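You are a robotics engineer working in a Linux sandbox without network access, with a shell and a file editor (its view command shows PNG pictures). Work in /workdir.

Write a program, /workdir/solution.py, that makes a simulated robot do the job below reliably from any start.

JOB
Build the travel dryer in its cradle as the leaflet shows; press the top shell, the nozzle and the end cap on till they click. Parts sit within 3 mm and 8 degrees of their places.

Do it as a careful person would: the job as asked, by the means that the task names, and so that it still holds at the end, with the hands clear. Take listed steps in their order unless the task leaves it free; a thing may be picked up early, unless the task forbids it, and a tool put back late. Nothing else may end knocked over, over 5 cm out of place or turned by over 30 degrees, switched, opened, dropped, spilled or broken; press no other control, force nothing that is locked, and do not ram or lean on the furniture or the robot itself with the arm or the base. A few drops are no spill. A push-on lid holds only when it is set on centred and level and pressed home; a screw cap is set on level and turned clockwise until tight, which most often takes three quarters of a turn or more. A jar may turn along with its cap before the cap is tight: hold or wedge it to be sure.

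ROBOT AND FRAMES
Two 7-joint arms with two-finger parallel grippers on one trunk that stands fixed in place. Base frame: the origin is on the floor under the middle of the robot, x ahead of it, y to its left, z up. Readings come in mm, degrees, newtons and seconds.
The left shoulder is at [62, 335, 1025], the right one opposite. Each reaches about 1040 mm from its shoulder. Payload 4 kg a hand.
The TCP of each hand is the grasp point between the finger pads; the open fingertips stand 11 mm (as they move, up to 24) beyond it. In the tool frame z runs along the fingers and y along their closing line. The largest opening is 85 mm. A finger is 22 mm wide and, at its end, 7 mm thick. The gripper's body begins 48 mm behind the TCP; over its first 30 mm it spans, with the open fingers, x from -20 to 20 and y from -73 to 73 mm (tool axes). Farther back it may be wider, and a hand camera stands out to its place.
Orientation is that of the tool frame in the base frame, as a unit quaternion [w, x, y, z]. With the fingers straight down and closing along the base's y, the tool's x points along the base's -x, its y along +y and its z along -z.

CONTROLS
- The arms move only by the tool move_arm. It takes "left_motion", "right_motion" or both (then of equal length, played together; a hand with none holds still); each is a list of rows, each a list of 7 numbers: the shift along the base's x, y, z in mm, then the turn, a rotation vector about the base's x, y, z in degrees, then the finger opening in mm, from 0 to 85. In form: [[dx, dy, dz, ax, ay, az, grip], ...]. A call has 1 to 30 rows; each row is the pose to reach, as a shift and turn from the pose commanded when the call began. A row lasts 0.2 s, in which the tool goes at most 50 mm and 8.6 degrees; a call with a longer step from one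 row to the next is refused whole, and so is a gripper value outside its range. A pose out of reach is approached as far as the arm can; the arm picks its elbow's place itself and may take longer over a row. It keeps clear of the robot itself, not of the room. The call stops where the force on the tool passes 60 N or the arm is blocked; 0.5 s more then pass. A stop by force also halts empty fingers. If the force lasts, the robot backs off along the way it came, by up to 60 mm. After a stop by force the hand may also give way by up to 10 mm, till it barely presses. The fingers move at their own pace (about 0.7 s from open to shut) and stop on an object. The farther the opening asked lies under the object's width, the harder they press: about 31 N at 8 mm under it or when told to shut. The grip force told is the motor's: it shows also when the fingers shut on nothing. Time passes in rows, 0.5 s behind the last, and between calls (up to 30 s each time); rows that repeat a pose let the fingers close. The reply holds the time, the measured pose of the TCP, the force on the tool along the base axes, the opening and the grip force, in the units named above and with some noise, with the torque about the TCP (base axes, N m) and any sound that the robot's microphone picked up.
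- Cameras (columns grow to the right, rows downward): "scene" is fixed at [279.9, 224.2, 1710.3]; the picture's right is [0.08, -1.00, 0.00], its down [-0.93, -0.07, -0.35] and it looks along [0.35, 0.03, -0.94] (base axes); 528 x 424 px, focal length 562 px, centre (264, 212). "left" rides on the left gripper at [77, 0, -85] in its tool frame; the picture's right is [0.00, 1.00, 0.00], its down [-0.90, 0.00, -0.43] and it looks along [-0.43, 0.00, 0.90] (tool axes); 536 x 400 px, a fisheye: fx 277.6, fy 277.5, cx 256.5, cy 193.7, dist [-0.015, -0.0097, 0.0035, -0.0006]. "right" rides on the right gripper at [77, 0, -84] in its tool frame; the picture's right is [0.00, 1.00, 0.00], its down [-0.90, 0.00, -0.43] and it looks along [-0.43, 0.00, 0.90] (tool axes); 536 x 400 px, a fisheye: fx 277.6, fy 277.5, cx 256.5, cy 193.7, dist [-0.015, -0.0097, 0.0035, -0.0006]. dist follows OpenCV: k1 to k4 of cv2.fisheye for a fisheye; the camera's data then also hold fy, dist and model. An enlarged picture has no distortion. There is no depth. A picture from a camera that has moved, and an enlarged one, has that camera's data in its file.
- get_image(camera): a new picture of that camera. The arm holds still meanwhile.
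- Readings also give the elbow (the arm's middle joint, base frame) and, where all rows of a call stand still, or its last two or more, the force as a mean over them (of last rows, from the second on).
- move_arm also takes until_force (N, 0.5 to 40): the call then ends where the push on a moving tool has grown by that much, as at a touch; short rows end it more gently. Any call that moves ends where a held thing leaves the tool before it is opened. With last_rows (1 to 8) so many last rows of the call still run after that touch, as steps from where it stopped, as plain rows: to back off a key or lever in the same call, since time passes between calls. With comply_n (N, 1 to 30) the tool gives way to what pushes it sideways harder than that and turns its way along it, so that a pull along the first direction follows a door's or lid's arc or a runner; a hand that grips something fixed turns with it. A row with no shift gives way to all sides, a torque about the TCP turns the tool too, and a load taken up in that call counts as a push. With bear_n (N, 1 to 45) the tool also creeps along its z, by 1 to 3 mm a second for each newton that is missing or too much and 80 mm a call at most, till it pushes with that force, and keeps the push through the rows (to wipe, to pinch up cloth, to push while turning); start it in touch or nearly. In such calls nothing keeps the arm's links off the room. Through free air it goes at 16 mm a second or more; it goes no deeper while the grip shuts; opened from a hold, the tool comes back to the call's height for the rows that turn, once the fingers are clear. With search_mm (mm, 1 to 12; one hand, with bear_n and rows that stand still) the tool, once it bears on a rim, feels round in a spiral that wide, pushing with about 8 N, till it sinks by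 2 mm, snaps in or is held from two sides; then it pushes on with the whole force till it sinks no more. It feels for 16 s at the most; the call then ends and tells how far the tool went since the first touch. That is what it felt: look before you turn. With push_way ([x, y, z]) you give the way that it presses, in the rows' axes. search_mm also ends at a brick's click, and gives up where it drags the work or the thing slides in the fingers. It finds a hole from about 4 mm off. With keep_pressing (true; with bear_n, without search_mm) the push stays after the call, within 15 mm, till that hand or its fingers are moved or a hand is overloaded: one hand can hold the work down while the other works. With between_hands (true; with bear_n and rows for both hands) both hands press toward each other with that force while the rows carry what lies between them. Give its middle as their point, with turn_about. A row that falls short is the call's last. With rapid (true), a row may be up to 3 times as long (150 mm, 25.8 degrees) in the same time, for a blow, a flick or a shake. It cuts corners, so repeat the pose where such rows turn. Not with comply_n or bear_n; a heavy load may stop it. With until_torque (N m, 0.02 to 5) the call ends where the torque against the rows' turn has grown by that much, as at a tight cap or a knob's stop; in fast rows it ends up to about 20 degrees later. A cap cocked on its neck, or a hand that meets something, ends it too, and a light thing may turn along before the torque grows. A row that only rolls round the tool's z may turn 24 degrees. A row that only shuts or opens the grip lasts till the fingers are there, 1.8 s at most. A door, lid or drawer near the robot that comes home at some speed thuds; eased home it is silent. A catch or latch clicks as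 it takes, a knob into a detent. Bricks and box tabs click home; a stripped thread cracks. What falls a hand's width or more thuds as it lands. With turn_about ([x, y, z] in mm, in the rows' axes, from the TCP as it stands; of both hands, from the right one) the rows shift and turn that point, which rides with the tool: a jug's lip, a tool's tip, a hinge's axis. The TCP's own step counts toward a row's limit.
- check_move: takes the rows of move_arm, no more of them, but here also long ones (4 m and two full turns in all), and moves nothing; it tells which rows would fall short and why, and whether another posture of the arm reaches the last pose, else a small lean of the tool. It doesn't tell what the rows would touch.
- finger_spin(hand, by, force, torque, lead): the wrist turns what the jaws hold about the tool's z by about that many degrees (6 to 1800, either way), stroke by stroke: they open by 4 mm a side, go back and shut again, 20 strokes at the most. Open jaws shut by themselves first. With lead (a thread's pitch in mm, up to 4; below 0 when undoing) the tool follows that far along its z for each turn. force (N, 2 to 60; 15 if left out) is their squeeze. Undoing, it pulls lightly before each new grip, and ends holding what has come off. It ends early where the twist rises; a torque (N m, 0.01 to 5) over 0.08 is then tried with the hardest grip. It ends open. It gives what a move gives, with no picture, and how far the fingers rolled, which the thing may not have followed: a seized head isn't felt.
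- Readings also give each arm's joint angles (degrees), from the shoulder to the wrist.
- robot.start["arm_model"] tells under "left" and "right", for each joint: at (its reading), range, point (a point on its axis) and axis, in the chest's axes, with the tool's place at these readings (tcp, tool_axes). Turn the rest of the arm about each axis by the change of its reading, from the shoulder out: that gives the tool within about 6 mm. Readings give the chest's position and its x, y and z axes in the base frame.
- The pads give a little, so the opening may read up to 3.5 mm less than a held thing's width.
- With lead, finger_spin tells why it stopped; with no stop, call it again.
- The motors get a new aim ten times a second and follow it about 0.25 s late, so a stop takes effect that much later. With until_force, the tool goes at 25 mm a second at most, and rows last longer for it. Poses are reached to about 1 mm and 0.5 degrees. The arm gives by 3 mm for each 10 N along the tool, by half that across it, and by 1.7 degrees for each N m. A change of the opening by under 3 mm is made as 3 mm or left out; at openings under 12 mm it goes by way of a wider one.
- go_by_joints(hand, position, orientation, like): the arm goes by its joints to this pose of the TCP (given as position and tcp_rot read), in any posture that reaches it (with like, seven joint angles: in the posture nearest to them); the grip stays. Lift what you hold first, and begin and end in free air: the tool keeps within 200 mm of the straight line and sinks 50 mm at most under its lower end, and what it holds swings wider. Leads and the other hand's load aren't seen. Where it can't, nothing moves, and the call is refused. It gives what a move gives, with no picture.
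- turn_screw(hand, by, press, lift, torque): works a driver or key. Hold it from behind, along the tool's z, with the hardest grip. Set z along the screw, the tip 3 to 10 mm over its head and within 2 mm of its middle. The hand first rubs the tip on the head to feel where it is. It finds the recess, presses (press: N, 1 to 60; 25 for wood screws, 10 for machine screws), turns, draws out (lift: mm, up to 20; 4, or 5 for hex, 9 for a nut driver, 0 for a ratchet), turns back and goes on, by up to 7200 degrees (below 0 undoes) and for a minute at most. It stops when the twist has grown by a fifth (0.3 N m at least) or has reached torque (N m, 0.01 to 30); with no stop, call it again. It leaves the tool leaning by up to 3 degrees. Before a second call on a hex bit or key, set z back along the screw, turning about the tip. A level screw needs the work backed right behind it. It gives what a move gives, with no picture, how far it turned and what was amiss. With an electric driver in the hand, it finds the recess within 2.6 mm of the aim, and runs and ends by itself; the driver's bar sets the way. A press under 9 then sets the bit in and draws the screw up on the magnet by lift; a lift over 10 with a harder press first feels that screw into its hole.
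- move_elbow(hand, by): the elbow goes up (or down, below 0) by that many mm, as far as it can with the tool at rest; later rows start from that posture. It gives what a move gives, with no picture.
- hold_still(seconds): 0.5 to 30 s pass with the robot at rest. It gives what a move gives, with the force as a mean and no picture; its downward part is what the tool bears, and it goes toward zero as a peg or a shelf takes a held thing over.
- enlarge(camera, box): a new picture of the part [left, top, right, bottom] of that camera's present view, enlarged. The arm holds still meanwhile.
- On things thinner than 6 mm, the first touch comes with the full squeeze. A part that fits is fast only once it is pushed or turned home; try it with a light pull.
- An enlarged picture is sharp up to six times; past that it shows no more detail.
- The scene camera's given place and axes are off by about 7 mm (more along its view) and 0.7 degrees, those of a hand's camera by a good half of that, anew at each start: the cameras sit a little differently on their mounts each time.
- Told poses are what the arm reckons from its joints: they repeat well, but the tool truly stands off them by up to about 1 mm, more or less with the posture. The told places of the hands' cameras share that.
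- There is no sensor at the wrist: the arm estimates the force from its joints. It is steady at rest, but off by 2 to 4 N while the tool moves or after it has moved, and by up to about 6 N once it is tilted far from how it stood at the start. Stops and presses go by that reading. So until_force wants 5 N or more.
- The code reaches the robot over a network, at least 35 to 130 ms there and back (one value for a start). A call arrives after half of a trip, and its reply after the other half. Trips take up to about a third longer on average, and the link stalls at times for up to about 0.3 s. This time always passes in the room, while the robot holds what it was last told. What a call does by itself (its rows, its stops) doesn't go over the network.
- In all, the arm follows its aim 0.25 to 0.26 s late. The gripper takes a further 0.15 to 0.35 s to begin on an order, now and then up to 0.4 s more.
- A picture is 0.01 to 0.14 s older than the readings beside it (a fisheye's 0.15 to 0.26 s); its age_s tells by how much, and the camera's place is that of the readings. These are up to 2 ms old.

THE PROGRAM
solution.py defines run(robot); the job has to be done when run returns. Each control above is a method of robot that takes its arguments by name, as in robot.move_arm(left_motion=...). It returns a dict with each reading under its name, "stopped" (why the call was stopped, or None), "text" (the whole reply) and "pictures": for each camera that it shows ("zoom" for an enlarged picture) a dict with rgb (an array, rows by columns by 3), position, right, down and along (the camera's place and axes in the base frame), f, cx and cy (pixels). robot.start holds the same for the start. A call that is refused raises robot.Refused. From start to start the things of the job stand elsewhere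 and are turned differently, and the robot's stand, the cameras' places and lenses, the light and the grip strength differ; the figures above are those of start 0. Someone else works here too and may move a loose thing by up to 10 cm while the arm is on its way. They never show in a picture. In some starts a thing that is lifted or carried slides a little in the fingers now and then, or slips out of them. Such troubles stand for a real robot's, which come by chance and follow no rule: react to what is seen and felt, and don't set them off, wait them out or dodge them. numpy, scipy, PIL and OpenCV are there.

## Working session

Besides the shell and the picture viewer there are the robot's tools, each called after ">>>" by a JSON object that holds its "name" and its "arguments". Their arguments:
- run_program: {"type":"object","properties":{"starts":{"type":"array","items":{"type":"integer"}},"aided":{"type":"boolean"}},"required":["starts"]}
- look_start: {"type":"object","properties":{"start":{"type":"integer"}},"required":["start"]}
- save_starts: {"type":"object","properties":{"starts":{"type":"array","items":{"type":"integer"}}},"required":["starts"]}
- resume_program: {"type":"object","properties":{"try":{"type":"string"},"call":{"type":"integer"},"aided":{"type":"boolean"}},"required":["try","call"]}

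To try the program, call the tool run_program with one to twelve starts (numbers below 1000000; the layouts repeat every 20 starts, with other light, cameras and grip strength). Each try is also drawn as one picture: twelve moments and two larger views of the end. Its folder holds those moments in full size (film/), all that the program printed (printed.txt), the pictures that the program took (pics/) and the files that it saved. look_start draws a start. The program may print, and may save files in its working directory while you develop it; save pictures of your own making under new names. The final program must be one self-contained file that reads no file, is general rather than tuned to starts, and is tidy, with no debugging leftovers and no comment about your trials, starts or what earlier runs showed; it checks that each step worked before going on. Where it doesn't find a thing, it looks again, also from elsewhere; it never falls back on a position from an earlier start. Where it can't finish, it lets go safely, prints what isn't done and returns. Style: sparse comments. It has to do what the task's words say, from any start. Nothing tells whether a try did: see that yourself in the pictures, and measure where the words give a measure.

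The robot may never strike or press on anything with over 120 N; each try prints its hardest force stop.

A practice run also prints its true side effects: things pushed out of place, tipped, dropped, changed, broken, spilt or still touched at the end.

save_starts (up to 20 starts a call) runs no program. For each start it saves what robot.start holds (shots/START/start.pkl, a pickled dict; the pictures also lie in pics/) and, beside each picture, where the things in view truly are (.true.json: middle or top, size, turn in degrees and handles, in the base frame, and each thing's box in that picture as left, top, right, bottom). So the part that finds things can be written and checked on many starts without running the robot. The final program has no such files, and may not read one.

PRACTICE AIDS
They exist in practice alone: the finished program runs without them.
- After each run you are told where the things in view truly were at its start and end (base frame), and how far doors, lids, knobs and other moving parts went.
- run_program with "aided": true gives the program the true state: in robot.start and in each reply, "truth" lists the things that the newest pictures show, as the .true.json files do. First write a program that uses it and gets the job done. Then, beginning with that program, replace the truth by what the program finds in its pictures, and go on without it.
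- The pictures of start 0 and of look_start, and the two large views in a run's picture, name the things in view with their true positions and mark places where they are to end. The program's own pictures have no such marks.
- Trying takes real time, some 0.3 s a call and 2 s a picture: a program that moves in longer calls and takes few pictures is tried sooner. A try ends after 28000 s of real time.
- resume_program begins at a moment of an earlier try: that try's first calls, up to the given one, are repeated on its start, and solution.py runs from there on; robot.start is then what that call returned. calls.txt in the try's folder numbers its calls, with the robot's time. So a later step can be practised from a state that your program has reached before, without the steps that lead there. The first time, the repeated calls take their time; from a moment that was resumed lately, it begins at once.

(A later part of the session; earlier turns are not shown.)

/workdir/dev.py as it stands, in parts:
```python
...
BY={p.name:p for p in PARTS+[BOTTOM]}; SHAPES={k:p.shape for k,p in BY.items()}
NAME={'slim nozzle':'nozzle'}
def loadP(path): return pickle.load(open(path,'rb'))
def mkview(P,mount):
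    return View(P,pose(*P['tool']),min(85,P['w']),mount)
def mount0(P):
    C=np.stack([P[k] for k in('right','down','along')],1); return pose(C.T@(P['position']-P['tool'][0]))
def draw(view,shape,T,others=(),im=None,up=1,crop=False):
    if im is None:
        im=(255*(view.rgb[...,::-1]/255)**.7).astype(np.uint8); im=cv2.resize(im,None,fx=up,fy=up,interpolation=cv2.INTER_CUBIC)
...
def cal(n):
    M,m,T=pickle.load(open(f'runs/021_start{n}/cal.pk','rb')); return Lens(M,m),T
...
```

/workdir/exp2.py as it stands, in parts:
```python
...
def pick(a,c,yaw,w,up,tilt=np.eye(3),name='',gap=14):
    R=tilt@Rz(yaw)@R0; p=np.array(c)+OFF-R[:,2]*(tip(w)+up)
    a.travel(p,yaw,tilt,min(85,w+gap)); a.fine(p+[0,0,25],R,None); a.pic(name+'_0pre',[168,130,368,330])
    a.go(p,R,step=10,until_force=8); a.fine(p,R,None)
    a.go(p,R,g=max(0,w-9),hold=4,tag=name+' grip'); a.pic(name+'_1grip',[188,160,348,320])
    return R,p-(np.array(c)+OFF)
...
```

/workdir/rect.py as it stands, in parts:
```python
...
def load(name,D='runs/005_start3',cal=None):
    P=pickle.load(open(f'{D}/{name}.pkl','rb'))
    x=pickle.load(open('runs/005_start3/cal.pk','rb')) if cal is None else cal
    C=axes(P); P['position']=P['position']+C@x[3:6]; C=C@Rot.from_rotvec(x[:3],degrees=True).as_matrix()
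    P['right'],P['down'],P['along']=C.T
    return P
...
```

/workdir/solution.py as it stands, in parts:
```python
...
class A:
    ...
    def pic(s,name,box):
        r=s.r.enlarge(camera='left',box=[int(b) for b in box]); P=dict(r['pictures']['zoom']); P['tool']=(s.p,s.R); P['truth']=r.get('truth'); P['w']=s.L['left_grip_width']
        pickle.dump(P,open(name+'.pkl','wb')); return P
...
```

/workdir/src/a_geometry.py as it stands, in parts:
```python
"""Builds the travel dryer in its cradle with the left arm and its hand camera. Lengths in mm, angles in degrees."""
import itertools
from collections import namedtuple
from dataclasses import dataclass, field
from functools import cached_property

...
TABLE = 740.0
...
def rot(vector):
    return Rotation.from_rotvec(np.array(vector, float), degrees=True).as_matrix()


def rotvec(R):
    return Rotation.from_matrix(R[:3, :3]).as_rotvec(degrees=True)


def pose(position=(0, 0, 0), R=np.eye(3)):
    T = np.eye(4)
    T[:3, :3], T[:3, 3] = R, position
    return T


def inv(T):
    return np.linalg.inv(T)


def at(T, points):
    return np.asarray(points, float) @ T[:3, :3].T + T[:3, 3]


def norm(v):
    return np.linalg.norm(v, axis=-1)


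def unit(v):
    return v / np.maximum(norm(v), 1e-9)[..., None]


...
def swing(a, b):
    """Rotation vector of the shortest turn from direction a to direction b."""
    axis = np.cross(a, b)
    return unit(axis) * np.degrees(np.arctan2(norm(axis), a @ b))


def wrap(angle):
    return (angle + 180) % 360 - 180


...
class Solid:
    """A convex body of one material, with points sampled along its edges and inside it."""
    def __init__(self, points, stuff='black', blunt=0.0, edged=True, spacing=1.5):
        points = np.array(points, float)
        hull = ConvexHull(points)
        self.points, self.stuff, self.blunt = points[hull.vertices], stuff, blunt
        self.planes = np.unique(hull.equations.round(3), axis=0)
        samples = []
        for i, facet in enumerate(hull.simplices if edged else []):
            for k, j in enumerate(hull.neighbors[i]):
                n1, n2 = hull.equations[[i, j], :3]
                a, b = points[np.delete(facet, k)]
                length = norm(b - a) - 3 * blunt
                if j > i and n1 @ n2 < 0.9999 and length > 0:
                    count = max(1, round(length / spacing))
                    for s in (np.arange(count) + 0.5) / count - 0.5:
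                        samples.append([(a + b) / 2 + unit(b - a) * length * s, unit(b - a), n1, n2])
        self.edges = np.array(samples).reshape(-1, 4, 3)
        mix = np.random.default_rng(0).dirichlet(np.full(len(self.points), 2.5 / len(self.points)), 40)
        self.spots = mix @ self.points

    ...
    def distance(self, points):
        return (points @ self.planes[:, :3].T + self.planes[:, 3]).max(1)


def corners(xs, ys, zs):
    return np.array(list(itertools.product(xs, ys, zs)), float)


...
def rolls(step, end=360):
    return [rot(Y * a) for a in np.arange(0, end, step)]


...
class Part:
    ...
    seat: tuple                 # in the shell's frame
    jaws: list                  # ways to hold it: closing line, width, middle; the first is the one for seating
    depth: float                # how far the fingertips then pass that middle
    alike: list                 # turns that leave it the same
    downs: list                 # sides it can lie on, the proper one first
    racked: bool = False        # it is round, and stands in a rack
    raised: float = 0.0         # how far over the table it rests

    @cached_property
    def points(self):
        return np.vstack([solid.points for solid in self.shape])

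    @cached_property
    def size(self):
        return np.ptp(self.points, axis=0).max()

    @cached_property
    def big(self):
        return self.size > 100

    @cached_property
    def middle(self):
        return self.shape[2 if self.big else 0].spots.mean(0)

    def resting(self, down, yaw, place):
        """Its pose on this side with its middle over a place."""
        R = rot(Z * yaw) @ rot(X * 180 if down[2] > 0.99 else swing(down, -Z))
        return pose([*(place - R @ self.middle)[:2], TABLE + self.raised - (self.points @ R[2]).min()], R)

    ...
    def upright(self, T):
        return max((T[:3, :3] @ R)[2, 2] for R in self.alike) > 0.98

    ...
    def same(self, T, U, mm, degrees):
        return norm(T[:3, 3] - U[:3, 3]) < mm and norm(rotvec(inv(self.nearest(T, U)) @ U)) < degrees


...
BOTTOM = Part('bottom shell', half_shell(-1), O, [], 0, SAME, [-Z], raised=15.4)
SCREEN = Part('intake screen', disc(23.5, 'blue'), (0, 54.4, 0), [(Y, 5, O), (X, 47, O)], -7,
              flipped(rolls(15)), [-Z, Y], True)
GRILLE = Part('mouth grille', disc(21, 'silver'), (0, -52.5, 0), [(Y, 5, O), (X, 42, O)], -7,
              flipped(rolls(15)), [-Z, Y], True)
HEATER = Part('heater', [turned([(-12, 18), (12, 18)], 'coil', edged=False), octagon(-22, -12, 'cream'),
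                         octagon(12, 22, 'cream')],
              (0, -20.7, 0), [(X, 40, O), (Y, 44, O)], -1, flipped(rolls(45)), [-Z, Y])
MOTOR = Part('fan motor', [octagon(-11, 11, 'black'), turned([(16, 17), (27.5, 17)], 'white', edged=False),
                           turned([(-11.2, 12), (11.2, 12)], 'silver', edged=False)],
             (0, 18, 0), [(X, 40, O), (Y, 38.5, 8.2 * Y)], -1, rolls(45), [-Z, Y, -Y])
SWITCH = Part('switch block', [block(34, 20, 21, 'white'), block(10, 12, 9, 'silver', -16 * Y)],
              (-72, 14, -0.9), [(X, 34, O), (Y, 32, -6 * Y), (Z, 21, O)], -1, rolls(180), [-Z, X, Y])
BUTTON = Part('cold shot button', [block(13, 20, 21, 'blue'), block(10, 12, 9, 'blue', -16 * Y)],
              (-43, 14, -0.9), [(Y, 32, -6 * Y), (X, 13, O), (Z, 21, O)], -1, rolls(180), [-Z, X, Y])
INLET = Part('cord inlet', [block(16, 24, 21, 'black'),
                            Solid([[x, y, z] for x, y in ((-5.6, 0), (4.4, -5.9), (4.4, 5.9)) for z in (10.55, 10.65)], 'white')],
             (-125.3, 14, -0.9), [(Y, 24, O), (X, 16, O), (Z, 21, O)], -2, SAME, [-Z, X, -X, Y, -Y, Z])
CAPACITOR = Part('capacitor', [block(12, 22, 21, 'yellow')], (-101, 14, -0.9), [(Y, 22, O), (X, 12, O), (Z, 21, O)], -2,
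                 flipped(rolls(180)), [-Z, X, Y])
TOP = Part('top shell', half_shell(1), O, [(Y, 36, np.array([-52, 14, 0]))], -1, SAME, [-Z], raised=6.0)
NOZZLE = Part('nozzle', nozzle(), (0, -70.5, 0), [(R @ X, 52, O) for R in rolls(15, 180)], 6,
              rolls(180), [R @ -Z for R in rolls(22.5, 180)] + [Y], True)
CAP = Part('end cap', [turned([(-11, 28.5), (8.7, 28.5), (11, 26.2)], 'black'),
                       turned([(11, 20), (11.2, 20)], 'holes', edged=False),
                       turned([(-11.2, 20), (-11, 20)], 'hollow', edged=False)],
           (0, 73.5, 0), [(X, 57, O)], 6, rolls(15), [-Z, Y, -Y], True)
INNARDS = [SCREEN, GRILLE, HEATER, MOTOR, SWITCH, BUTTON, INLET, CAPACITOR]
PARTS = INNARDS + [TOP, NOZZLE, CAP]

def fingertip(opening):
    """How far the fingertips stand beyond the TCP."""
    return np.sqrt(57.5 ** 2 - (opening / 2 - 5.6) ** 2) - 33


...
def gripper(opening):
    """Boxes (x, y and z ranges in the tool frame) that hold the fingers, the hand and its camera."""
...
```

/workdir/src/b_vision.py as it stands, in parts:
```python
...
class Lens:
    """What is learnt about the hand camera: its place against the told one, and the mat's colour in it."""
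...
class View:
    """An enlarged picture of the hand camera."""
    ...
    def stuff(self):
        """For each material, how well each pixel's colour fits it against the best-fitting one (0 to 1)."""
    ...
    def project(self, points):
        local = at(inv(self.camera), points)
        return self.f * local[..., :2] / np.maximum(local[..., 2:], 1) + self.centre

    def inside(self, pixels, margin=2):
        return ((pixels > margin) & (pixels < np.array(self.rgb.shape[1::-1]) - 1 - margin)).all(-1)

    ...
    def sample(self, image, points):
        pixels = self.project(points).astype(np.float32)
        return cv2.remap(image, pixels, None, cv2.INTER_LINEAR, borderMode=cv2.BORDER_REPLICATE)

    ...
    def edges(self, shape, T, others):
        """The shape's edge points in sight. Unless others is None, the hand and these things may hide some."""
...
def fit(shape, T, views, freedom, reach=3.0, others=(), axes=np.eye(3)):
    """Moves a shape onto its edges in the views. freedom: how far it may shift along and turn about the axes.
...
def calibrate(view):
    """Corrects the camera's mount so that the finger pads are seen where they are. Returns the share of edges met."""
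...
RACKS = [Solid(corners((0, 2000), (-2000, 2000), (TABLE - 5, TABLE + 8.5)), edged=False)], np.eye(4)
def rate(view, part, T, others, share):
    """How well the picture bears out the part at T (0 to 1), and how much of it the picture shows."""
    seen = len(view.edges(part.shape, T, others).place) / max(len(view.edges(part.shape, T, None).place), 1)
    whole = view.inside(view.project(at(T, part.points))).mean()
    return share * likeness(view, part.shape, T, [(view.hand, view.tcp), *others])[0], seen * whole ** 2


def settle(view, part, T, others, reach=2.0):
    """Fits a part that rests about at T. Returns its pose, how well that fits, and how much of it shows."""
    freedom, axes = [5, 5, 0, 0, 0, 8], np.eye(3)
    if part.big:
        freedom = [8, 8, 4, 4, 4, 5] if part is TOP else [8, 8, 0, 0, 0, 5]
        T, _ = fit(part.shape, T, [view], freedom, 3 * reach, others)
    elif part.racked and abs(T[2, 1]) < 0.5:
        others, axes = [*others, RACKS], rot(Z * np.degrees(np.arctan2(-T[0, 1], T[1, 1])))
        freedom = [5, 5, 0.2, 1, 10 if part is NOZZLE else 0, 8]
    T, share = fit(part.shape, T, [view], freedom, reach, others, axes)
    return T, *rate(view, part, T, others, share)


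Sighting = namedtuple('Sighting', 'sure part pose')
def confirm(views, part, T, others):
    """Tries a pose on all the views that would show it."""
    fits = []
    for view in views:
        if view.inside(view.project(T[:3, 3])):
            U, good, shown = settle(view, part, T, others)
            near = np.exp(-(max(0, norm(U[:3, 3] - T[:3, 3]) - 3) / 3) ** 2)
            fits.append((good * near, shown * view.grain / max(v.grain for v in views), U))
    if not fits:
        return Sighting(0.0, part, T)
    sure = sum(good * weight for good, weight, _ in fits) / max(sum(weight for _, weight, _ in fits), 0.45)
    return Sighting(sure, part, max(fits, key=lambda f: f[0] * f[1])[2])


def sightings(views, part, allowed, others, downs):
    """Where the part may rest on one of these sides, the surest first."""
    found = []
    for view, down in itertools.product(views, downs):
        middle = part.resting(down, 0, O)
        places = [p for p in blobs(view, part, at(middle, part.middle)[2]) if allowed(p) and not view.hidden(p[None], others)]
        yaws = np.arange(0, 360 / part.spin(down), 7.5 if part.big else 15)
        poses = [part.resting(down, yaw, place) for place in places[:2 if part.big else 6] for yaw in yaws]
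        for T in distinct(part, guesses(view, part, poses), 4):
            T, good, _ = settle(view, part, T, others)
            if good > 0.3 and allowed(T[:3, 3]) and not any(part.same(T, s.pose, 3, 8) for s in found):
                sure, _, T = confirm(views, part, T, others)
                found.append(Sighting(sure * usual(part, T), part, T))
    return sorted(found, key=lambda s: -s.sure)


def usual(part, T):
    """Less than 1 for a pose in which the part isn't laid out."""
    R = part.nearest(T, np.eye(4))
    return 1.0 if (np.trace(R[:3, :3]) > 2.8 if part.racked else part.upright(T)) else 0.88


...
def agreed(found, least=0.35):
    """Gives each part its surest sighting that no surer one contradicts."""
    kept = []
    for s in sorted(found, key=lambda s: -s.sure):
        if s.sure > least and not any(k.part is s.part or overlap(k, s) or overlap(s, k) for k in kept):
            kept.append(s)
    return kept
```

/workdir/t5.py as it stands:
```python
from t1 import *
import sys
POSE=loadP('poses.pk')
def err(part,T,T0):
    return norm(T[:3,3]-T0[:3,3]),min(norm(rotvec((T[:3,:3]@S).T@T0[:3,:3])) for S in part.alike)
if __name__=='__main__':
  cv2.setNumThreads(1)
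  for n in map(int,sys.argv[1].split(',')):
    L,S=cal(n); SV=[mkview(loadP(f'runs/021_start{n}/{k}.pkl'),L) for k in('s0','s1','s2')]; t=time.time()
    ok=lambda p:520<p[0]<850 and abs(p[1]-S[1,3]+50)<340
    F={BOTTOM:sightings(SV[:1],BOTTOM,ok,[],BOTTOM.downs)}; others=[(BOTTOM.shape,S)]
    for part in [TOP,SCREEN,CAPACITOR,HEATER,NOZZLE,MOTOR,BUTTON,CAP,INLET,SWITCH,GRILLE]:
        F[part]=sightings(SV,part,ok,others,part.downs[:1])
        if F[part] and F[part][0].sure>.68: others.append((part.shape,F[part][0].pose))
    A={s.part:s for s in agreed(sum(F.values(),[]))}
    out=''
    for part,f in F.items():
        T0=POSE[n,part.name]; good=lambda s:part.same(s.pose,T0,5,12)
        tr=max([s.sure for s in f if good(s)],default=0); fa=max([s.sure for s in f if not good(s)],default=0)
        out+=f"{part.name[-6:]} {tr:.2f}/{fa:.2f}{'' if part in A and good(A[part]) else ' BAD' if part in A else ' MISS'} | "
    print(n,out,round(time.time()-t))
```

```bash
cd /workdir; python3 - <<'E'
s=open('src/a_geometry.py').read()
s=s.replace("self.points, self.stuff, self.blunt = points[hull.vertices], stuff, blunt","self.points, self.volume, self.stuff, self.blunt = points[hull.vertices], hull.volume, stuff, blunt")
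s=s.replace("        return self.shape[2 if self.big else 0].spots.mean(0)","""        solids = [solid for solid in self.shape if solid.stuff == self.shape[0].stuff]
        return np.average([solid.points.mean(0) for solid in solids], 0, [solid.volume for solid in solids])""")
s=s.replace("np.array([-52, 14, 0]))], -1,","np.array([-52, 14, 0]))], -3,")
s=s.replace("from functools import cached_property","from functools import cache, cached_property")
s=s.replace('''

def fingertip(''','''
# In the shell's frame: the cradle, and the room that the leaflet and the next station's things take up.
CRADLE = [Solid(corners(xs, ys, (-46, top)), edged=False) for xs, ys, top in
          (((-41, 41), (-49, -35), -14), ((-41, 41), (43, 57), -14), ((-113, -93), (-15, 43), -3))]
SURROUNDINGS = [Solid([[x, y, z] for x, z in ((99, -46), (600, -46), (600, 670)) for y in (-900, 400)], edged=False),
                Solid(corners((-50, 100), (-700, -348), (-46, 125)), edged=False)]


def fingertip(''',1)
open('src/a_geometry.py','w').write(s)

s=open('src/b_vision.py').read()
s=s.replace('''def sightings(views, part, allowed, others, downs):
    """Where the part may rest on one of these sides, the surest first."""
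    found = []
''','''def sightings(views, part, allowed, others, downs, expected=()):
    """Where the part may rest, as expected or on one of these sides; the surest first."""
    found = [confirm(views, part, T, others) for T in expected]
''')
s=s.replace('''                sure, _, T = confirm(views, part, T, others)
                found.append(Sighting(sure * usual(part, T), part, T))
''','''                found.append(confirm(views, part, T, others))
''')
s=s.replace("return Sighting(sure, part, max(fits","return Sighting(sure * usual(part, T), part, max(fits")
open('src/b_vision.py','w').write(s)
E
cat > src/c_arm.py <<'E'


# ---------------------------------------------------------------- the arm

SHOULDER = np.array([62.0, 335.0, 1025.0])
DOWN = np.diag([1.0, -1.0, -1.0])


class Mishap(Exception):
    """A step didn't go as planned."""


def outward(T):
    x, y, _ = T[:3, 3] - SHOULDER
    return np.degrees(np.arctan2(y, x))


def stance(T, near=None):
    """A hand pose as its place, the camera's heading and a lean. Paths are straight lines in these numbers."""
    lean = swing(-Z, T[:3, 2])
    x, y, _ = rot(-lean) @ T[:3, 0]
    near = outward(T) if near is None else near
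    return np.r_[T[:3, 3], near + wrap(np.degrees(np.arctan2(y, x)) - near), lean]


def hand_pose(numbers):
    return pose(numbers[:3], rot(numbers[4:]) @ rot(Z * numbers[3]) @ DOWN)


def between(a, b, mm, degrees):
    d = b - a
    count = int(np.ceil(max(1, norm(d[:3]) / mm, (abs(d[3]) + norm(d[4:])) / degrees)))
    return [hand_pose(a + d * k / count) for k in range(1, count + 1)]


def in_reach(T):
    return norm(at(T, -309.5 * Z) - SHOULDER) < 724 and abs(stance(T)[3] - outward(T)) < 167


def shifted(T, by):
    return pose(by) @ T


def backed(T, mm):
    return T @ pose(-mm * Z)


def lifted(T, height):
    return shifted(T, Z * max(0, height - T[2, 3]))


class Arm:
    """The left arm with its gripper and camera."""

    def __init__(self, robot):
        self.robot, self.grip, self.sounds = robot, 85.0, []
        self.read(robot.start)
        self.fisheye = picture = robot.start['pictures']['left']
        camera = pose(picture['position'], np.stack([picture[k] for k in ('right', 'down', 'along')], 1))
        self.eye = inv(self.tcp) @ camera
        self.lens = Lens(pose(self.eye[:3, :3].T @ self.eye[:3, 3]))

    def read(self, reply):
        self.tcp = pose(reply['left_position'], Rotation.from_quat(np.roll(reply['left_tcp_rot'], -1)).as_matrix())
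        self.stance = stance(self.tcp, outward(self.tcp) - reply['left_joint angles'][6])
        self.opening = min(85.0, reply['left_grip_width'])
        self.force = np.array(reply['left_wrist_force'])
        self.sounds += re.findall('snap|pop|thud', reply['text'].partition('heard')[2])

    def play(self, rows, **options):
        """Plays rows of a shift and a turn. Returns why they were stopped, if they were."""
        reply = self.robot.move_arm(left_motion=[[*map(float, row), float(self.grip)] for row in rows], **options)
        self.read(reply)
        trace(self, rows, options, reply) #D
        if 'left the tool' in (reply['stopped'] or ''):
            raise Mishap('it slipped from the fingers')
        return reply['stopped']

    def rows(self, poses):
        return [[*(T - self.tcp)[:3, 3], *rotvec(T @ inv(self.tcp))] for T in poses]

    def go(self, T, step=45):
        for _ in range(4):
            poses = between(self.stance, stance(T), step, 8)
            stopped = self.play(self.rows(poses[:20] + [poses[:20][-1]]))
            if stopped or len(poses) <= 20:
                break
        if stopped or norm(self.tcp[:3, 3] - T[:3, 3]) > 6:
            raise Mishap(f'the hand fell short ({stopped})')

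    def go_exactly(self, T):
        for _ in range(3):
            self.go(T, 20)
            if norm(self.tcp[:2, 3] - T[:2, 3]) < 0.3:
                break

    def touch(self, T, force=6):
        """Goes toward T till something is in the way. Returns how far it is short of it."""
        self.play(self.rows(between(self.stance, stance(T), 5, 2)), until_force=force)
        return max(0, (self.tcp - T)[2, 3])

    def travel(self, T, height=TABLE + 125, step=45):
        """Goes to T by way of this height of the TCP."""
        for U in lifted(self.tcp, height), lifted(T, height), T:
            if norm(U[:3, 3] - self.tcp[:3, 3]) > 3 or norm(rotvec(U @ inv(self.tcp))) > 2:
                self.go(U, step)

    def set_grip(self, opening):
        self.grip = np.clip(opening, 0, 85)
        self.play([np.zeros(6)] * 3)

    def can_follow(self, poses):
        stances = [self.stance] + [stance(T) for T in poses]
        path = [T for a, b in zip(stances, stances[1:]) for T in between(a, b, 150, 60)]
        try:
            text = self.robot.check_move(left_motion=[[*map(float, row), 85] for row in self.rows(path)])['text']
        except self.robot.Refused:
            return all(map(in_reach, poses))
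        if 'every row is in reach' not in text: print('   check:', text[:300]) #D
        return 'every row is in reach' in text

    def view(self, place, radius):
        """An enlarged picture of what lies within this radius of a place."""
        sight, f = at(inv(self.tcp @ self.eye), place), self.fisheye['f']
        middle = unit(sight[:2]) * f * np.arctan2(norm(sight[:2]), sight[2]) + [self.fisheye['cx'], self.fisheye['cy']]
        half = np.clip(f * np.arctan(radius / norm(sight)), 45, 180)
        middle = np.clip(middle, half, np.array(self.fisheye['rgb'].shape[1::-1]) - half)
        reply = self.robot.enlarge(camera='left', box=[int(v) for v in np.r_[middle - half, middle + half]])
        keep(self, reply) #D
        return View(reply['pictures']['zoom'], self.tcp, self.opening, self.lens)

    def look(self, place, distance, radius, heading=0):
        """Points the fingers at a place from above, leaning as far as the reach needs, and takes a view."""
        out = unit((place - SHOULDER) * [1, 1, 0])
        for lean in range(0, 50, 4):
            T = backed(hand_pose(np.r_[place, heading, lean * np.cross(out, Z)]), distance)
            if in_reach(shifted(T, 6 * out)):
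                break
        self.grip = 85
        self.travel(T, max(TABLE + 125, min(T[2, 3], self.tcp[2, 3])))
        return self.view(place, radius)

    def park_other(self):
        shift = np.array([380, -420, 1080]) - self.robot.start['right_position']
        self.read(self.robot.move_arm(right_motion=[[*map(float, shift * k / 16), 0, 0, 0, 85] for k in range(1, 17)]))
E
cat > src/d_plan.py <<'E'


# ---------------------------------------------------------------- planning

PLAY = 12           # how much wider than a part the fingers come down round it
STANDOFF = 65       # how far short of a grasp the hand stops for a last look

# The hand's pose in the part's frame, and the width between its pads.
Grasp = namedtuple('Grasp', 'hand width')
# The part's pose at the start and the end; it has no end if it is to be seated.
Plan = namedtuple('Plan', 'grasp start end')


@cache
def hand_points(opening):
    points = []
    for box in gripper(opening):
        spacing = 5 + max(0, -max(box[2])) / 5
        grid = corners(*(np.linspace(a, b, int(abs(b - a) / spacing) + 2) for a, b in box))
        points.append(grid[(grid[:, :, None] == np.array(box)).any((1, 2))])
    return np.vstack(points)


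def clearance(points, things, most=12.0):
    for shape, T in things:
        local = at(inv(T), points)
        for solid in shape:
            near = local[((local > solid.points.min(0) - most) & (local < solid.points.max(0) + most)).all(1)]
            if len(near):
                most = min(most, solid.distance(near).min())
            if most < 0:
                return most
    return most


def grasp(line, way, width, middle, depth, side=0):
    x = np.cross(line, way)
    return Grasp(pose(middle + way * (depth - fingertip(width)) + side * x, np.column_stack([x, line, way])), width)


def over_table(T, held):
    """How far over the table the lowest corner of the fingertips is, with the part at T."""
    half = held.width / 2 + 7.5
    return at(T @ held.hand, corners((-11, 11), (-half, half), [fingertip(held.width)]))[:, 2].min() - TABLE


def strain(T, held, things):
    """How awkward it is for the hand to come to this grasp of a part at T; infinite if it can't."""
    hand = T @ held.hand
    if hand[2, 2] > -0.45 or not all(map(in_reach, (hand, backed(hand, STANDOFF), shifted(hand, 60 * Z)))):
        return np.inf
    points = hand_points(min(85, round(held.width) + PLAY))
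    if at(hand, points)[:, 2].min() < TABLE + 0.5:
        return np.inf
    room = min(clearance(at(backed(hand, back), points), things, 5) for back in (0, 20, 45))
    numbers = stance(hand)
    return np.inf if room < 0.3 else 5 - room + norm(numbers[4:]) / 10 + abs(numbers[3] - outward(hand)) / 200


@cache
def seating_grasps(part):
    line, width, middle = part.jaws[0]
    return [grasp(sign * line, rot(line * pitch) @ -Z, width, middle, part.depth - abs(pitch) / 6)
            for sign in (1, -1) for pitch in (0, 6, -6)]


def seating_plans(part, T, seat, things):
    """Grasps in which the part can go from T straight to its seat, each with its cost."""
    found = []
    for held in seating_grasps(part):
        hand = seat @ held.hand
        # An end piece is held with the camera on its far side, from where the shell is seen too.
        if part in (NOZZLE, CAP) and held.hand[1, 0] * part.seat[1] < 0 or not in_reach(shifted(hand, 45 * Z)):
            continue
        for R in part.alike:
            start = T @ pose(R=R)
            if start[2, 2] > 0.75 and (cost := strain(start, held, [*things, (part.shape, T)])) < np.inf:
                found.append((cost + norm(stance(hand)[4:]) / 10, Plan(held, start, None)))
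    return found


def once(vectors):
    return list({tuple(v.round(2) + 0.0): v for v in vectors}.values())


@cache
def all_grips(part):
    """Every closing line and way in, with the width, the middle and the rank of that way to hold it."""
    grips = {}
    for rank, (line, width, middle) in enumerate(part.jaws):
        first = unit(np.cross(line, Y if abs(line[1]) < 0.9 else X))
        for R, sign in itertools.product(part.alike, (1, -1)):
            grips.setdefault(tuple((sign * R @ line).round(2) + 0.0), [
                (sign * R @ line, R @ rot(line * angle) @ first, width, R @ middle, min(rank, 2)) for angle in range(0, 360, 15)])
    return sum(grips.values(), [])


def lying(part, down, home):
    """A pose of the part on this side; a round one stands in its rack."""
    if not part.racked:
        return part.resting(down, 0, O)
    return pose(home[:3, 3], rot(Z * yaw_of(home)) @ rot(Y * np.degrees(np.arctan2(down[0], -down[2]))))


def turnings(part, T, home):
    """Grasps in which the part can be put down on some side, those that help the most first."""
    proper = np.array([R @ -Z for R in part.alike])
    downs = [R @ -Z for R in rolls(15)] if part.racked else once(R @ d for R in part.alike for d in part.downs)
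    sides = [(down, lying(part, down, home), np.degrees(np.arccos(min(1, (proper @ down).max())))) for down in downs]
    offsets = sorted(itertools.product((8, 5, 3, 1, -1), (0, 4, -4, 7, -7, 10, -10)),
                     key=lambda offset: -min(offset[0], 11 - abs(offset[1])))
    found = []
    for line, way, width, middle, rank in all_grips(part):
        if T[2, :3] @ way > -0.45:
            continue
        for down, end, amiss in sides:
            if way @ down < 0.45 or abs(line @ down) > 0.51:
                continue
            for depth, side in offsets:
                held = grasp(line, way, width, middle, depth, side)
                if min(over_table(T, held), over_table(end, held)) > 0.8:
                    lean = 2 + T[2, :3] @ way - way @ down + abs(line @ down) + abs(T[2, :3] @ line)
                    found.append((amiss / 5 + 4 * lean + rank / 2 - min(depth, 11 - abs(side), 5) / 2, held, down, amiss))
                    break
    return [entry[1:] for entry in sorted(found, key=lambda entry: entry[0])]


def moving_plans(part, T, seat, things, spots, home):
    """Ways to put the part down where and how it is better to get at."""
    for held, down, amiss in turnings(part, T, home):
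        cost = strain(T, held, [*things, (part.shape, T)])
        if cost == np.inf:
            continue
        ends = [lying(part, down, home)] if part.racked else [
            part.resting(down, yaw, spot) for spot in spots for yaw in range(0, 360, 30)]
        ends.sort(key=lambda end: norm(end[:2, 3] - T[:2, 3]) + norm(rotvec(end @ inv(T))) / 2)
        for end in ends:
            if (clearance(at(end, part.cloud), things) > 2 and strain(end, held, things) < 8 + 9 * part.racked
                    and (amiss > 1 or any(plan[0] < 1.5 + 9 * part.racked for plan in seating_plans(part, end, seat, things)))):
                yield Plan(held, T, end)
                break


def carrying_height(start, end, points, things):
    """The lowest height of the TCP at which these points of the tool frame pass clear from start to end."""
    lowest = max(start[2, 3], end[2, 3]) + 15
    for height in lowest + np.arange(0, 150, 8):
        a, b = stance(lifted(start, height)), stance(lifted(end, height))
        clouds = (at(T, points) for T in [hand_pose(a), *between(a, b, 15, 8)])
        if all(cloud[:, 2].min() > TABLE + 14 and clearance(cloud, things, 7) >= 7 for cloud in clouds):
            return height
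    return lowest + 80
E
cat > src/e_job.py <<'E'


# ---------------------------------------------------------------- the bench

class Bench:
    """What is known of the things on the table, and the looks that keep it up to date."""

    def __init__(self, arm):
        self.arm, self.shell, self.poses, self.homes, self.leads, self.views = arm, None, {}, {}, [], []

    def seat(self, part):
        return self.shell @ pose(part.seat)

    def things(self, *but):
        fixed = [] if BOTTOM in but else [(BOTTOM.shape, self.shell), (CRADLE, self.shell)]
        return fixed + [(part.shape, T) for part, T in self.poses.items() if part not in but]

    def obstacles(self, *but):
        return self.things(*but) + [(SURROUNDINGS, self.shell)]

    def on_table(self, place):
        x, y, _ = at(inv(self.shell), place)
        return -230 < x < 110 and -460 < y < 290

    def seated(self, part, mm=2.5, degrees=6.5):
        return part in self.poses and part.same(self.poses[part], self.seat(part), mm, degrees)

    def find_shell(self):
        for y in 300, 420, 180, 60:
            view = self.arm.look(np.array([680, y, TABLE]), 220, 250)
            colours = view.sample(view.rgb, corners(range(560, 820, 8), range(y - 200, y + 200, 8), [TABLE])[None])[0]
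            bluish = colours[colours[:, 2] > 0.95 * colours[:, 0]]
            if len(bluish) < 100:
                continue
            self.arm.lens.mat = np.median(bluish, 0)
            if calibrate(view) < 0.6:
                continue
            for seen in sightings([view], BOTTOM, lambda place: 560 < place[0] < 840, [], BOTTOM.downs)[:2]:
                close = self.arm.look(at(seen.pose, [-45, 0, 0]), 125, 115)
                sure, _, self.shell = confirm([close], BOTTOM, seen.pose, [])
                note('shell', seen.sure, sure, self.shell) #D
                if sure > 0.5:
                    self.views = [view]
                    return
        raise Mishap('the bottom shell is not to be seen in its cradle')

    def refit_shell(self, view, *more):
        """Follows the shell, which has a little play in its cradle; seated parts go with it."""
        T, share = fit(BOTTOM.shape, self.shell, [view], [1.5, 1.5, 0, 0, 0, 0.7], 2, [*self.things(BOTTOM), *more])
        note('refit', share, T) #D
        if share > 0.4:
            self.poses |= {part: T @ inv(self.shell) @ U for part, U in self.poses.items() if self.seated(part)}
            self.shell = T

    def survey(self, heading=0, thorough=False):
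        """Looks over the table for all the parts that aren't seated."""
        places = [(-100, 180), (-100, -230)] + [(-40, -60), (-20, 150)] * thorough
        self.views = self.views[:not thorough] + [
            self.arm.look(at(self.shell, [x, y, TABLE - self.shell[2, 3]]), 220, 175, heading) for x, y in places]
        loose = [part for part in (TOP, SCREEN, CAPACITOR, HEATER, NOZZLE, MOTOR, BUTTON, CAP, INLET, SWITCH, GRILLE)
                 if not self.seated(part)]
        others, self.leads = self.things(*loose), []
        for part in loose:
            found = sightings(self.views, part, self.on_table, others, part.downs[:None if thorough else 1])
            others += [(part.shape, seen.pose) for seen in found[:1] if seen.sure > 0.7]
            self.leads += found
            self.poses.pop(part, None)
        for seen in agreed(self.leads):
            self.poses[seen.part] = seen.pose
            note(seen.part, 'survey', seen.sure, seen.pose) #D

    def identify(self, views, part, place, within, downs):
        """Updates the part's pose if the views show it near a place."""
        expected = [T for T in [self.poses.get(part)] if T is not None and norm(T[:2, 3] - place[:2]) < within]
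        found = sightings(views, part, lambda p: norm(p[:2] - place[:2]) < within, self.things(part), downs, expected)
        note(part, 'identify', [s.sure for s in found[:3]], found[0].pose if found else None) #D
        if found and found[0].sure > 0.55:
            self.poses[part] = found[0].pose
            return True
        return False

    def examine(self, part, place):
        """Looks closely from two sides for the part, in whatever way it lies."""
        place = np.array([*place[:2], TABLE + 25])
        views = [self.arm.look(place, 110 + 30 * part.big, 40 + 0.55 * part.size, heading) for heading in (-65, 65)]
        return self.identify(views, part, place, 25 + 0.4 * part.size, part.downs)

    def search(self, part, near):
        """Finds a part that isn't where it was thought to be."""
        self.poses.pop(part, None)
        tried = []
        for heading in None, 0, 75, -75:
            if heading is None:
                view = self.arm.look(np.array([*near[:2], TABLE]), 190, 170)
                leads = sightings([view], part, self.on_table, self.things(), part.downs)
            else:
                self.survey(heading, True)
                self.poses.pop(part, None)
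                leads = [seen for seen in self.leads if seen.part is part]
            for place in [at(seen.pose, part.middle) for seen in leads[:3] if seen.sure > 0.3]:
                if all(norm(place - other) > 15 for other in tried):
                    tried.append(place)
                    if self.examine(part, place):
                        return
        raise LookupError(f'the {part.name} is nowhere to be seen')

    def spots(self, part):
        """Free places on the mat, well within reach, the nearest to the part first."""
        places = at(self.shell, corners(range(-170, 60, 15), range(-240, 230, 15), [TABLE - self.shell[2, 3]]))
        places = places[norm((places - SHOULDER)[:, :2]) < 690]
        ring = np.array([R @ X * r for R in map(rot, np.outer(range(0, 360, 30), Z)) for r in (0.3, 0.6)]) * part.size
        points = places[:, None] + ring
        mat = np.max([view.sample(view.stuff['mat'], points) * view.inside(view.project(points)) for view in self.views], 0)
        free = places[part.big | ((mat > 0.5).mean(1) > 0.95)]
        free = [p for p in free if clearance(p + ring + 10 * Z, self.things(part)) > 8]
        return sorted(free, key=lambda p: norm(p - self.poses[part][:3, 3]))[:40:2]


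# ---------------------------------------------------------------- the job

class Job:
    def __init__(self, robot):
        self.arm = Arm(robot)
        self.bench = Bench(self.arm)
        self.done, self.taken_from = [], None

    def plan(self, part):
        bench, arm = self.bench, self.arm
        T, seat, things = bench.poses[part], bench.seat(part), bench.obstacles(part)
        direct = seating_plans(part, T, seat, things)
        direct.sort(key=lambda found: found[0] + abs(stance(found[1].start @ found[1].grasp.hand)[3] - arm.stance[3]) / 300)
        note(part, 'plans', [found[0] for found in direct[:4]]) #D

        def candidates():
            yield from (plan for _, plan in direct[:4])
            yield from itertools.islice(moving_plans(part, T, seat, things, bench.spots(part), bench.homes.get(part)), 8)

        for plan in candidates():
            take, put = (U @ plan.grasp.hand for U in (plan.start, seat if plan.end is None else plan.end))
            if arm.can_follow([backed(take, STANDOFF), take, shifted(take, 50 * Z), shifted(put, 40 * Z), put]):
                note(part, 'take', stance(take), 'put', stance(put), plan.grasp.width, plan.end is None) #D
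                return plan
        raise Mishap('the hand has no way to take it')

    def approach(self, part):
        """Brings the open hand over the part, and sees that it is still there. Returns the plan."""
        bench, arm = self.bench, self.arm
        plan = self.plan(part)
        for _ in range(3):
            arm.grip = min(85, plan.grasp.width + PLAY)
            arm.travel(backed(plan.start @ plan.grasp.hand, STANDOFF))
            place = at(plan.start, part.middle)
            view = arm.view(place, 25 + 0.55 * part.size)
            if not bench.identify([view], part, place, 15 + 0.3 * part.size, part.downs[:1]):
                if not bench.examine(part, place):
                    bench.search(part, place)
            elif part.racked and part.upright(bench.poses[part]):
                bench.homes.setdefault(part, bench.poses[part])
            plan = self.plan(part)
            left = inv(arm.tcp) @ backed(plan.start @ plan.grasp.hand, STANDOFF)
            if norm(left[:3, 3]) < 25 and norm(rotvec(left)) < 25:
                return plan
        raise Mishap('its pose is not clear')

    def take(self, part, plan):
        """Grips the part. Returns its pose in the tool frame."""
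        arm, width, hand = self.arm, plan.grasp.width, plan.start @ plan.grasp.hand
        arm.grip = min(85, width + PLAY)
        arm.go(backed(hand, STANDOFF - 5))
        arm.go_exactly(backed(hand, 30))
        if arm.touch(hand, 7) > 3:
            raise Mishap('the fingers met something on their way down')
        self.taken_from = arm.tcp
        arm.set_grip(width - 9)
        note(part, 'grip', arm.opening, (inv(hand) @ arm.tcp)[:3, 3]) #D
        if abs(arm.opening - width) > 2.5:
            arm.set_grip(width + PLAY)
            self.taken_from = None
            raise Mishap('the grip has the wrong width')
        del self.bench.poses[part]
        held = inv(plan.grasp.hand)
        held[[0, 2], 3] = (inv(arm.tcp) @ plan.start)[[0, 2], 3]
        return self.in_hand(part, held, [1, 0.3, 0, 0, 0.5, 0])[0]

    def in_hand(self, part, held, freedom, view=None):
        arm = self.arm
        view = view or arm.view(at(arm.tcp @ held, part.middle), 20 + 0.55 * part.size)
        others = self.bench.things() + [RACKS] * part.racked
        T, share = fit(part.shape, arm.tcp @ held, [view], freedom, 1.5 * max(freedom[:3]), others, arm.tcp[:3, :3])
        note(part, 'in hand', share, (inv(arm.tcp) @ T - held)[:3, 3], rotvec(inv(arm.tcp) @ T @ inv(held)), T) #D
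        return inv(arm.tcp) @ T, share

    def carry(self, part, held, T):
        """Carries the part to T."""
        arm, hand = self.arm, T @ inv(held)
        points = np.vstack([hand_points(round(arm.opening)), at(held, part.cloud)])
        arm.travel(hand, carrying_height(arm.tcp, hand, points, self.bench.obstacles()), 30)

    def let_go(self, by=6):
        arm = self.arm
        arm.set_grip(max(15, arm.opening + by))
        self.taken_from = None
        arm.go(backed(arm.tcp, 50), 25)

    def put_down(self, part, held, T):
        self.carry(part, held, shifted(T, 14 * Z))
        self.arm.go_exactly(shifted(T, 14 * Z) @ inv(held))
        self.arm.touch(shifted(T, -4 * Z) @ inv(held))
        self.let_go(PLAY)
        self.bench.poses[part] = T

    def hover(self, part, held, offset):
        """Holds the part off its seat, measures both anew, and returns its pose in the tool frame."""
        bench, arm = self.bench, self.arm
        self.carry(part, held, bench.seat(part) @ pose(offset))
        view = arm.view(at(bench.shell, 0.5 * np.array(part.seat) + [-20, 0, 10]), 95)
        now, share = self.in_hand(part, held, [2, 0.3, 0, 0, 2, 0], view)
        if part in INNARDS:
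            bench.refit_shell(view, (part.shape, arm.tcp @ now))
        return held

    def insert(self, part, held):
        bench, arm = self.bench, self.arm
        held = self.hover(part, held, Z * (10 - part.points[:, 2].min() + 20 * (part is TOP)))
        hand = bench.seat(part) @ inv(held)
        arm.go_exactly(shifted(hand, 16 * Z))
        short = arm.touch(shifted(hand, -0.5 * Z))
        note(part, 'short', short, (arm.tcp - hand)[:3, 3], arm.force) #D
        if short > (2.5 if part is not TOP else 5):
            arm.play([np.zeros(6)] * 2, bear_n=9, search_mm=3)
            short = (arm.tcp - hand)[2, 3]
            note(part, 'searched', (arm.tcp - hand)[:3, 3], arm.force) #D
        if short > 7:
            arm.go(shifted(arm.tcp, 20 * Z))
            raise Mishap('it does not go into its place')
        self.let_go()
        bench.poses[part] = bench.seat(part)

    def check(self, part):
        """Looks whether the part sits in its place."""
        bench, arm = self.bench, self.arm
        view = arm.view(at(bench.shell, 0.5 * np.array(part.seat) + [-20, 0, 10]), 95)
        if part in INNARDS:
            bench.refit_shell(view)
        others = bench.things(part, *INNARDS * (part is TOP))
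        T, share = fit(part.shape, bench.seat(part), [view], [1, 1, 3, 3, 3, 3], 2.5, others)
        good, _ = rate(view, part, T, others, share)
        note(part, 'check', good, share, (inv(bench.seat(part)) @ T)[:3, 3], rotvec(inv(bench.seat(part)) @ T), T) #D
        bench.poses[part] = T
        if good < 0.35 or not bench.seated(part, 2.5 + 2 * (part is TOP)):
            raise Mishap('it does not sit in its place')
        bench.poses[part] = bench.seat(part)

    def press_top(self):
        arm = self.arm
        hand = self.bench.shell @ hand_pose(np.r_[0, 8, 29.9 + fingertip(0), 0, O])
        arm.grip = 0
        arm.travel(shifted(hand, 12 * Z))
        arm.touch(shifted(hand, -3 * Z))
        arm.sounds.clear()
        for force in 28, 38:
            arm.play([np.zeros(6)] * 10, bear_n=force)
            if 'snap' in arm.sounds:
                break
        note('pressed', force, (arm.tcp - hand)[:3, 3], arm.sounds) #D
        arm.go(shifted(hand, 60 * Z), 15)
        if 'snap' not in arm.sounds:
            raise Mishap('it does not click')

    def ease_off(self, way):
        for _ in range(3):
            if -self.arm.force @ way > 3:
                self.arm.play([np.r_[0.85 * (self.arm.force @ way) * way, O]] * 2)

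    def push_on(self, part, held):
        """Slides the nozzle or the end cap onto the barrel till it clicks."""
        bench, arm = self.bench, self.arm
        side = np.sign(part.seat[1])
        held = self.hover(part, held, 24 * side * Y)
        seat, way = bench.seat(part), -side * bench.shell[:3, 1]

        def gap():
            return (seat - arm.tcp @ held)[:3, 3] @ way

        for dx, dz in (0, 0), (0, 1.3), (0, -1.3), (1.3, 0), (-1.3, 0), (1.2, 1.8), (-1.2, 1.8), (1.2, -1.8), (-1.2, -1.8):
            hand = seat @ pose([dx, 0, dz]) @ inv(held)
            arm.go(shifted(hand, -18 * way))
            arm.go(shifted(hand, -17 * way))
            arm.go(shifted(hand, -5 * way), 3)
            note(part, 'enter', dx, dz, gap(), arm.force) #D
            if gap() < 9.8:
                break
            self.ease_off(way)
        else:
            arm.go(shifted(hand, -24 * way))
            raise Mishap('it does not go onto the barrel')
        # The dryer gives way in its cradle, so the piece has to turn with it to come home square.
        turn, turns = (0.6 * Z if part is NOZZLE else -0.6 * bench.shell[:3, 0]), 0
        arm.sounds.clear()
        for step in range(22):
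            push = -arm.force @ way
            turning = (push > 5 or part is CAP) and turns < 6
            turns += turning
            wiggle = rot(way * 90 * step) @ Z * 1.5 * (push > 21)
            arm.play([np.r_[way * (4 if push < 21 else 0), turn * turning + wiggle]])
            note(part, 'push', gap(), arm.force, rotvec(arm.tcp @ inv(hand)), arm.sounds) #D
            if 'snap' in arm.sounds:
                break
        self.ease_off(way)
        if arm.sounds[-1:] != ['snap']:
            for _ in range(12):
                if gap() < 22:
                    arm.play([np.r_[-4 * way, O]])
            raise Mishap('it does not click')
        self.let_go(PLAY)
        bench.poses[part] = seat
        if 'pop' in arm.sounds:
            raise Mishap('it came off again')

    def recover(self):
        """Puts back what the hand still holds, and brings the hand clear."""
        arm = self.arm
        if self.taken_from is not None and arm.opening > arm.grip + 3:
            arm.travel(shifted(self.taken_from, 12 * Z), TABLE + 125, 30)
            arm.touch(self.taken_from)
            self.let_go(PLAY)
        self.taken_from = None
        arm.go(backed(arm.tcp, 20), 25)
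        arm.go(lifted(arm.tcp, TABLE + 125), 25)

    def install(self, part):
        bench, lost = self.bench, None
        for _ in range(8):
            try:
                if lost is not None or part not in bench.poses:
                    bench.search(part, bench.shell[:3, 3] if lost is None else lost)
                    lost = None
                plan = self.approach(part)
                held = self.take(part, plan)
                if plan.end is not None:
                    self.put_down(part, held, plan.end)
                    continue
                if part in (NOZZLE, CAP):
                    self.push_on(part, held)
                else:
                    self.insert(part, held)
                self.check(part)
                if part is TOP:
                    self.press_top()
                return
            except Mishap as mishap:
                print(f'{part.name}: {mishap}; trying again')
                lost = self.arm.tcp[:3, 3]
                self.recover()
        raise LookupError(f'the {part.name} would not go in')

    def run(self):
        self.arm.park_other()
        self.bench.find_shell()
        self.bench.survey()
        for part in PARTS:
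            self.install(part)
            self.done.append(part)


def run(robot):
    job = Job(robot)
    try:
        job.run()
    except (Mishap, LookupError, robot.Refused) as reason:
        print(f'Giving up: {reason}. Not done:', ', '.join(part.name for part in PARTS if part not in job.done))
    job.recover()
E
python3 - <<'E'
s=open('/workdir/src/a_geometry.py').read()
s=s.replace("import itertools\n","import itertools\nimport re\n")
s=s.replace('''    @cached_property
    def size(self):''','''    @cached_property
    def cloud(self):
        points = np.vstack([self.points] + [solid.edges[:, 0] for solid in self.shape])
        return points[::len(points) // 400 + 1]

    @cached_property
    def size(self):''')
s=s.replace('''def wrap(angle):''','''def yaw_of(T):
    return np.degrees(np.arctan2(-T[0, 1], T[1, 1]))


def wrap(angle):''')
open('/workdir/src/a_geometry.py','w').write(s)
s=open('/workdir/src/b_vision.py').read()
s=s.replace("rot(Z * np.degrees(np.arctan2(-T[0, 1], T[1, 1])))","rot(Z * yaw_of(T))")
open('/workdir/src/b_vision.py','w').write(s)
E
cat > src/z_debug.py <<'E'

import pickle, time, os
cv2.setNumThreads(1)
STATE={'n':0,'clock':0,'truth':{}}
LOG=open('log.txt','w',buffering=1)
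def fmt(a):
    if isinstance(a,Part): return a.name
    if isinstance(a,np.ndarray) and a.shape==(4,4): return 'T'+fmt(a[:3,3])+fmt(rotvec(a))
    if isinstance(a,(np.ndarray,list,tuple)): return '['+' '.join(fmt(x) for x in a)+']'
    if isinstance(a,(float,np.floating)): return f'{a:.2f}' if abs(a)<1 else f'{a:.1f}'
    return str(a)
def note(*a):
    LOG.write(f"{STATE['clock']:.0f}s p{STATE['n']} "+' '.join(map(fmt,a))+'\n')
def trace(arm,rows,options,reply):
    STATE['clock']=reply['clock']
    if reply['stopped'] and 'until_force' not in options or 'heard' in reply['text'] or 'search_mm' in options:
        note('  !',reply['stopped'],reply['text'].partition('heard')[2][:40],arm.stance[:4],arm.opening, reply['text'][-250:].replace('\n',' ') if 'search_mm' in options else '')
def keep(arm,reply):
    STATE['n']+=1
    P=dict(reply['pictures']['zoom']); P['tool']=(arm.tcp[:3,3],arm.tcp[:3,:3]); P['w']=arm.opening; P['truth']=reply.get('truth'); P['lens']=(arm.lens.mount,arm.lens.mat)
    b=STATE['job'].bench; P['shell']=b.shell; P['poses']={p.name:T for p,T in b.poses.items()}
    P['rgb']=cv2.imencode('.png',P['rgb'])[1]
    pickle.dump(P,open(f"v{STATE['n']}.pkl",'wb'))
_init=Job.__init__
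def init(self,robot):
    STATE['job']=self; _init(self,robot)
Job.__init__=init
_print=print
def print(*a):
    note('PRINT',*a)
    if not str(a[0]).startswith('   '): _print(f"{STATE['clock']:.0f}s",*a)
E
cat > build.py <<'E'
import sys,glob
dev=len(sys.argv)>1
s=''.join(open(f).read() for f in sorted(glob.glob('/workdir/src/[a-e]_*.py')))
if dev:
    s+=open('/workdir/src/z_debug.py').read()
    for x in sys.argv[2:]: s+=open(x).read()
else: s=''.join(l for l in s.splitlines(True) if not l.rstrip().endswith('#D'))
compile(s,'solution.py','exec'); open('/workdir/solution.py','w').write(s); print(s.count('\n'),'lines')
E
sed -i 's/\[a-b\]_/[a-e]_/' dev.py; python3 - <<'E'
s=open('/workdir/dev.py').read()
s=s.replace("def loadP(path): return pickle.load(open(path,'rb'))","""def loadP(path):
    P=pickle.load(open(path,'rb'))
    if isinstance(P,dict) and 'lens' in P: P['rgb']=cv2.imdecode(P['rgb'],1)
    return P
def V(run,k):
    P=loadP(glob.glob(f'/workdir/runs/{run:03d}_*')[0]+f'/v{k}.pkl' if isinstance(run,int) else f'/workdir/runs/{run}/v{k}.pkl'); v=mkview(P,Lens(*P['lens'])); v.P=P; v.shell=P['shell']; v.poses={BY[n]:T for n,T in P['poses'].items()}; return v
def note(*a): pass""")
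open('/workdir/dev.py','w').write(s)
E
python3 build.py dev; df -h /workdir | tail -1
cat > t9.py <<'E'
from t5 import *
for n in (0,1,5,8,11,14,18,19):
    L,S=cal(n); b=Bench(None); b.shell=S; b.poses={p:POSE[n,p.name] for p in PARTS}; b.views=[mkview(loadP(f'runs/021_start{n}/{k}.pkl'),L) for k in('s0','s1','s2')]
    out=''; t=time.time()
    for part in PARTS:
        T=b.poses[part]; d=seating_plans(part,T,b.seat(part),b.obstacles(part))
        if d: out+=f'{part.name[-5:]} {min(c for c,_ in d):.1f} | '
        else:
            sp=b.spots(part); m=next(moving_plans(part,T,b.seat(part),b.obstacles(part),sp,T),None)
            out+=f'{part.name[-5:]} MOVE {len(sp)} '+(f'w{m.grasp.width} {stance(m.start@m.grasp.hand).round()} {stance(m.end@m.grasp.hand).round()}' if m else 'NONE')+' | '
        b.poses[part]=b.seat(part)
    print(n,out.replace('. ',' ').replace('  ',' '),round(time.time()-t))
E
python3 t9.py
```

```text
1312 lines
/dev/vda        252G  2.2G   79G   3% /
0 creen 0.1 | rille 0.0 | eater 0.4 | motor MOVE 20 w40 [775 496 774 118 -13 -7  0.] [736 462 774 120 -13 -8  0.] | block 0.4 | utton 1.3 | inlet MOVE 20 NONE | citor 0.3 | shell 0.1 | ozzle 0.5 | d cap 0.4 |  1
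1 creen 0.1 | rille 0.0 | eater 0.4 | motor MOVE 20 w40 [792 471 774 124 -12 -8  0.] [736 471 774 120 -13 -8  0.] | block 0.4 | utton 0.2 | inlet 0.5 | citor 0.3 | shell 1.4 | ozzle 0.5 | d cap 0.4 |  1
5 creen 0.1 | rille 0.1 | eater MOVE 20 w44 [791 540 774  9  2 -15  0.] [719 528 774  0  0 -15  0.] | motor MOVE 20 w38.5 [780 609 774 16  4 -14  0.] [701 563 774 30  7 -13  0.] | block 0.4 | utton 0.0 | inlet 0.8 | citor 0.3 | shell 0.2 | ozzle 0.6 | d cap 0.3 |  1
8 creen 0.1 | rille 0.0 | eater 0.3 | motor MOVE 20 w38.5 [772 487 774 10  3 -15  0.] [734 476 774  0  0 -15  0.] | block 0.2 | utton MOVE 20 w32 [812 300 767 -11 -3 -15  0.] [741 333 767 -90 -15  0  0.] | inlet 0.3 | citor 0.3 | shell 0.2 | ozzle 0.5 | d cap 0.4 |  1
11 creen 0.1 | rille 0.0 | eater MOVE 20 w40 [789 438 774 65 14 -6  0.] [736 441 774 60 13 -8  0.] | motor MOVE 20 w38.5 [750 514 774 17  4 -14  0.] [730 479 774 30  7 -13  0.] | block 0.1 | utton MOVE 20 w32 [609 115 766 -27 -0 -0  0.] [618 87 766 -0  0 -0  0.] | inlet 0.8 | citor 0.0 | shell 1.1 | ozzle 0.5 | d cap 0.4 |  1
14 creen 0.1 | rille 0.0 | eater 0.4 | motor 1.5 | block 0.1 | utton 0.2 | inlet 0.1 | citor MOVE 20 w12 [801 277 767 -8 -2 -15  0.] [724 172 767 -0 -0 -15  0.] | shell 0.1 | ozzle 0.5 | d cap 0.4 |  1
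18 creen 0.1 | rille 0.1 | eater MOVE 20 w44 [786 463 774 18  5 -14  0.] [735 463 774 -0  0 -15  0.] | motor MOVE 20 w38.5 [756 575 774 25  6 -14  0.] [716 528 774 30  7 -13  0.] | block 0.3 | utton MOVE 20 NONE | inlet 0.0 | citor 0.0 | shell 0.1 | ozzle 0.5 | d cap 0.3 |  1
19 creen 0.1 | rille 0.0 | eater 0.4 | motor 1.4 | block 0.3 | utton MOVE 20 w32 [575 327 766  1  0  0 -0.] [605 354 766 -60  0 -0  0.] | inlet 0.6 | citor 0.3 | shell 1.2 | ozzle 0.5 | d cap 0.4 |  1
```

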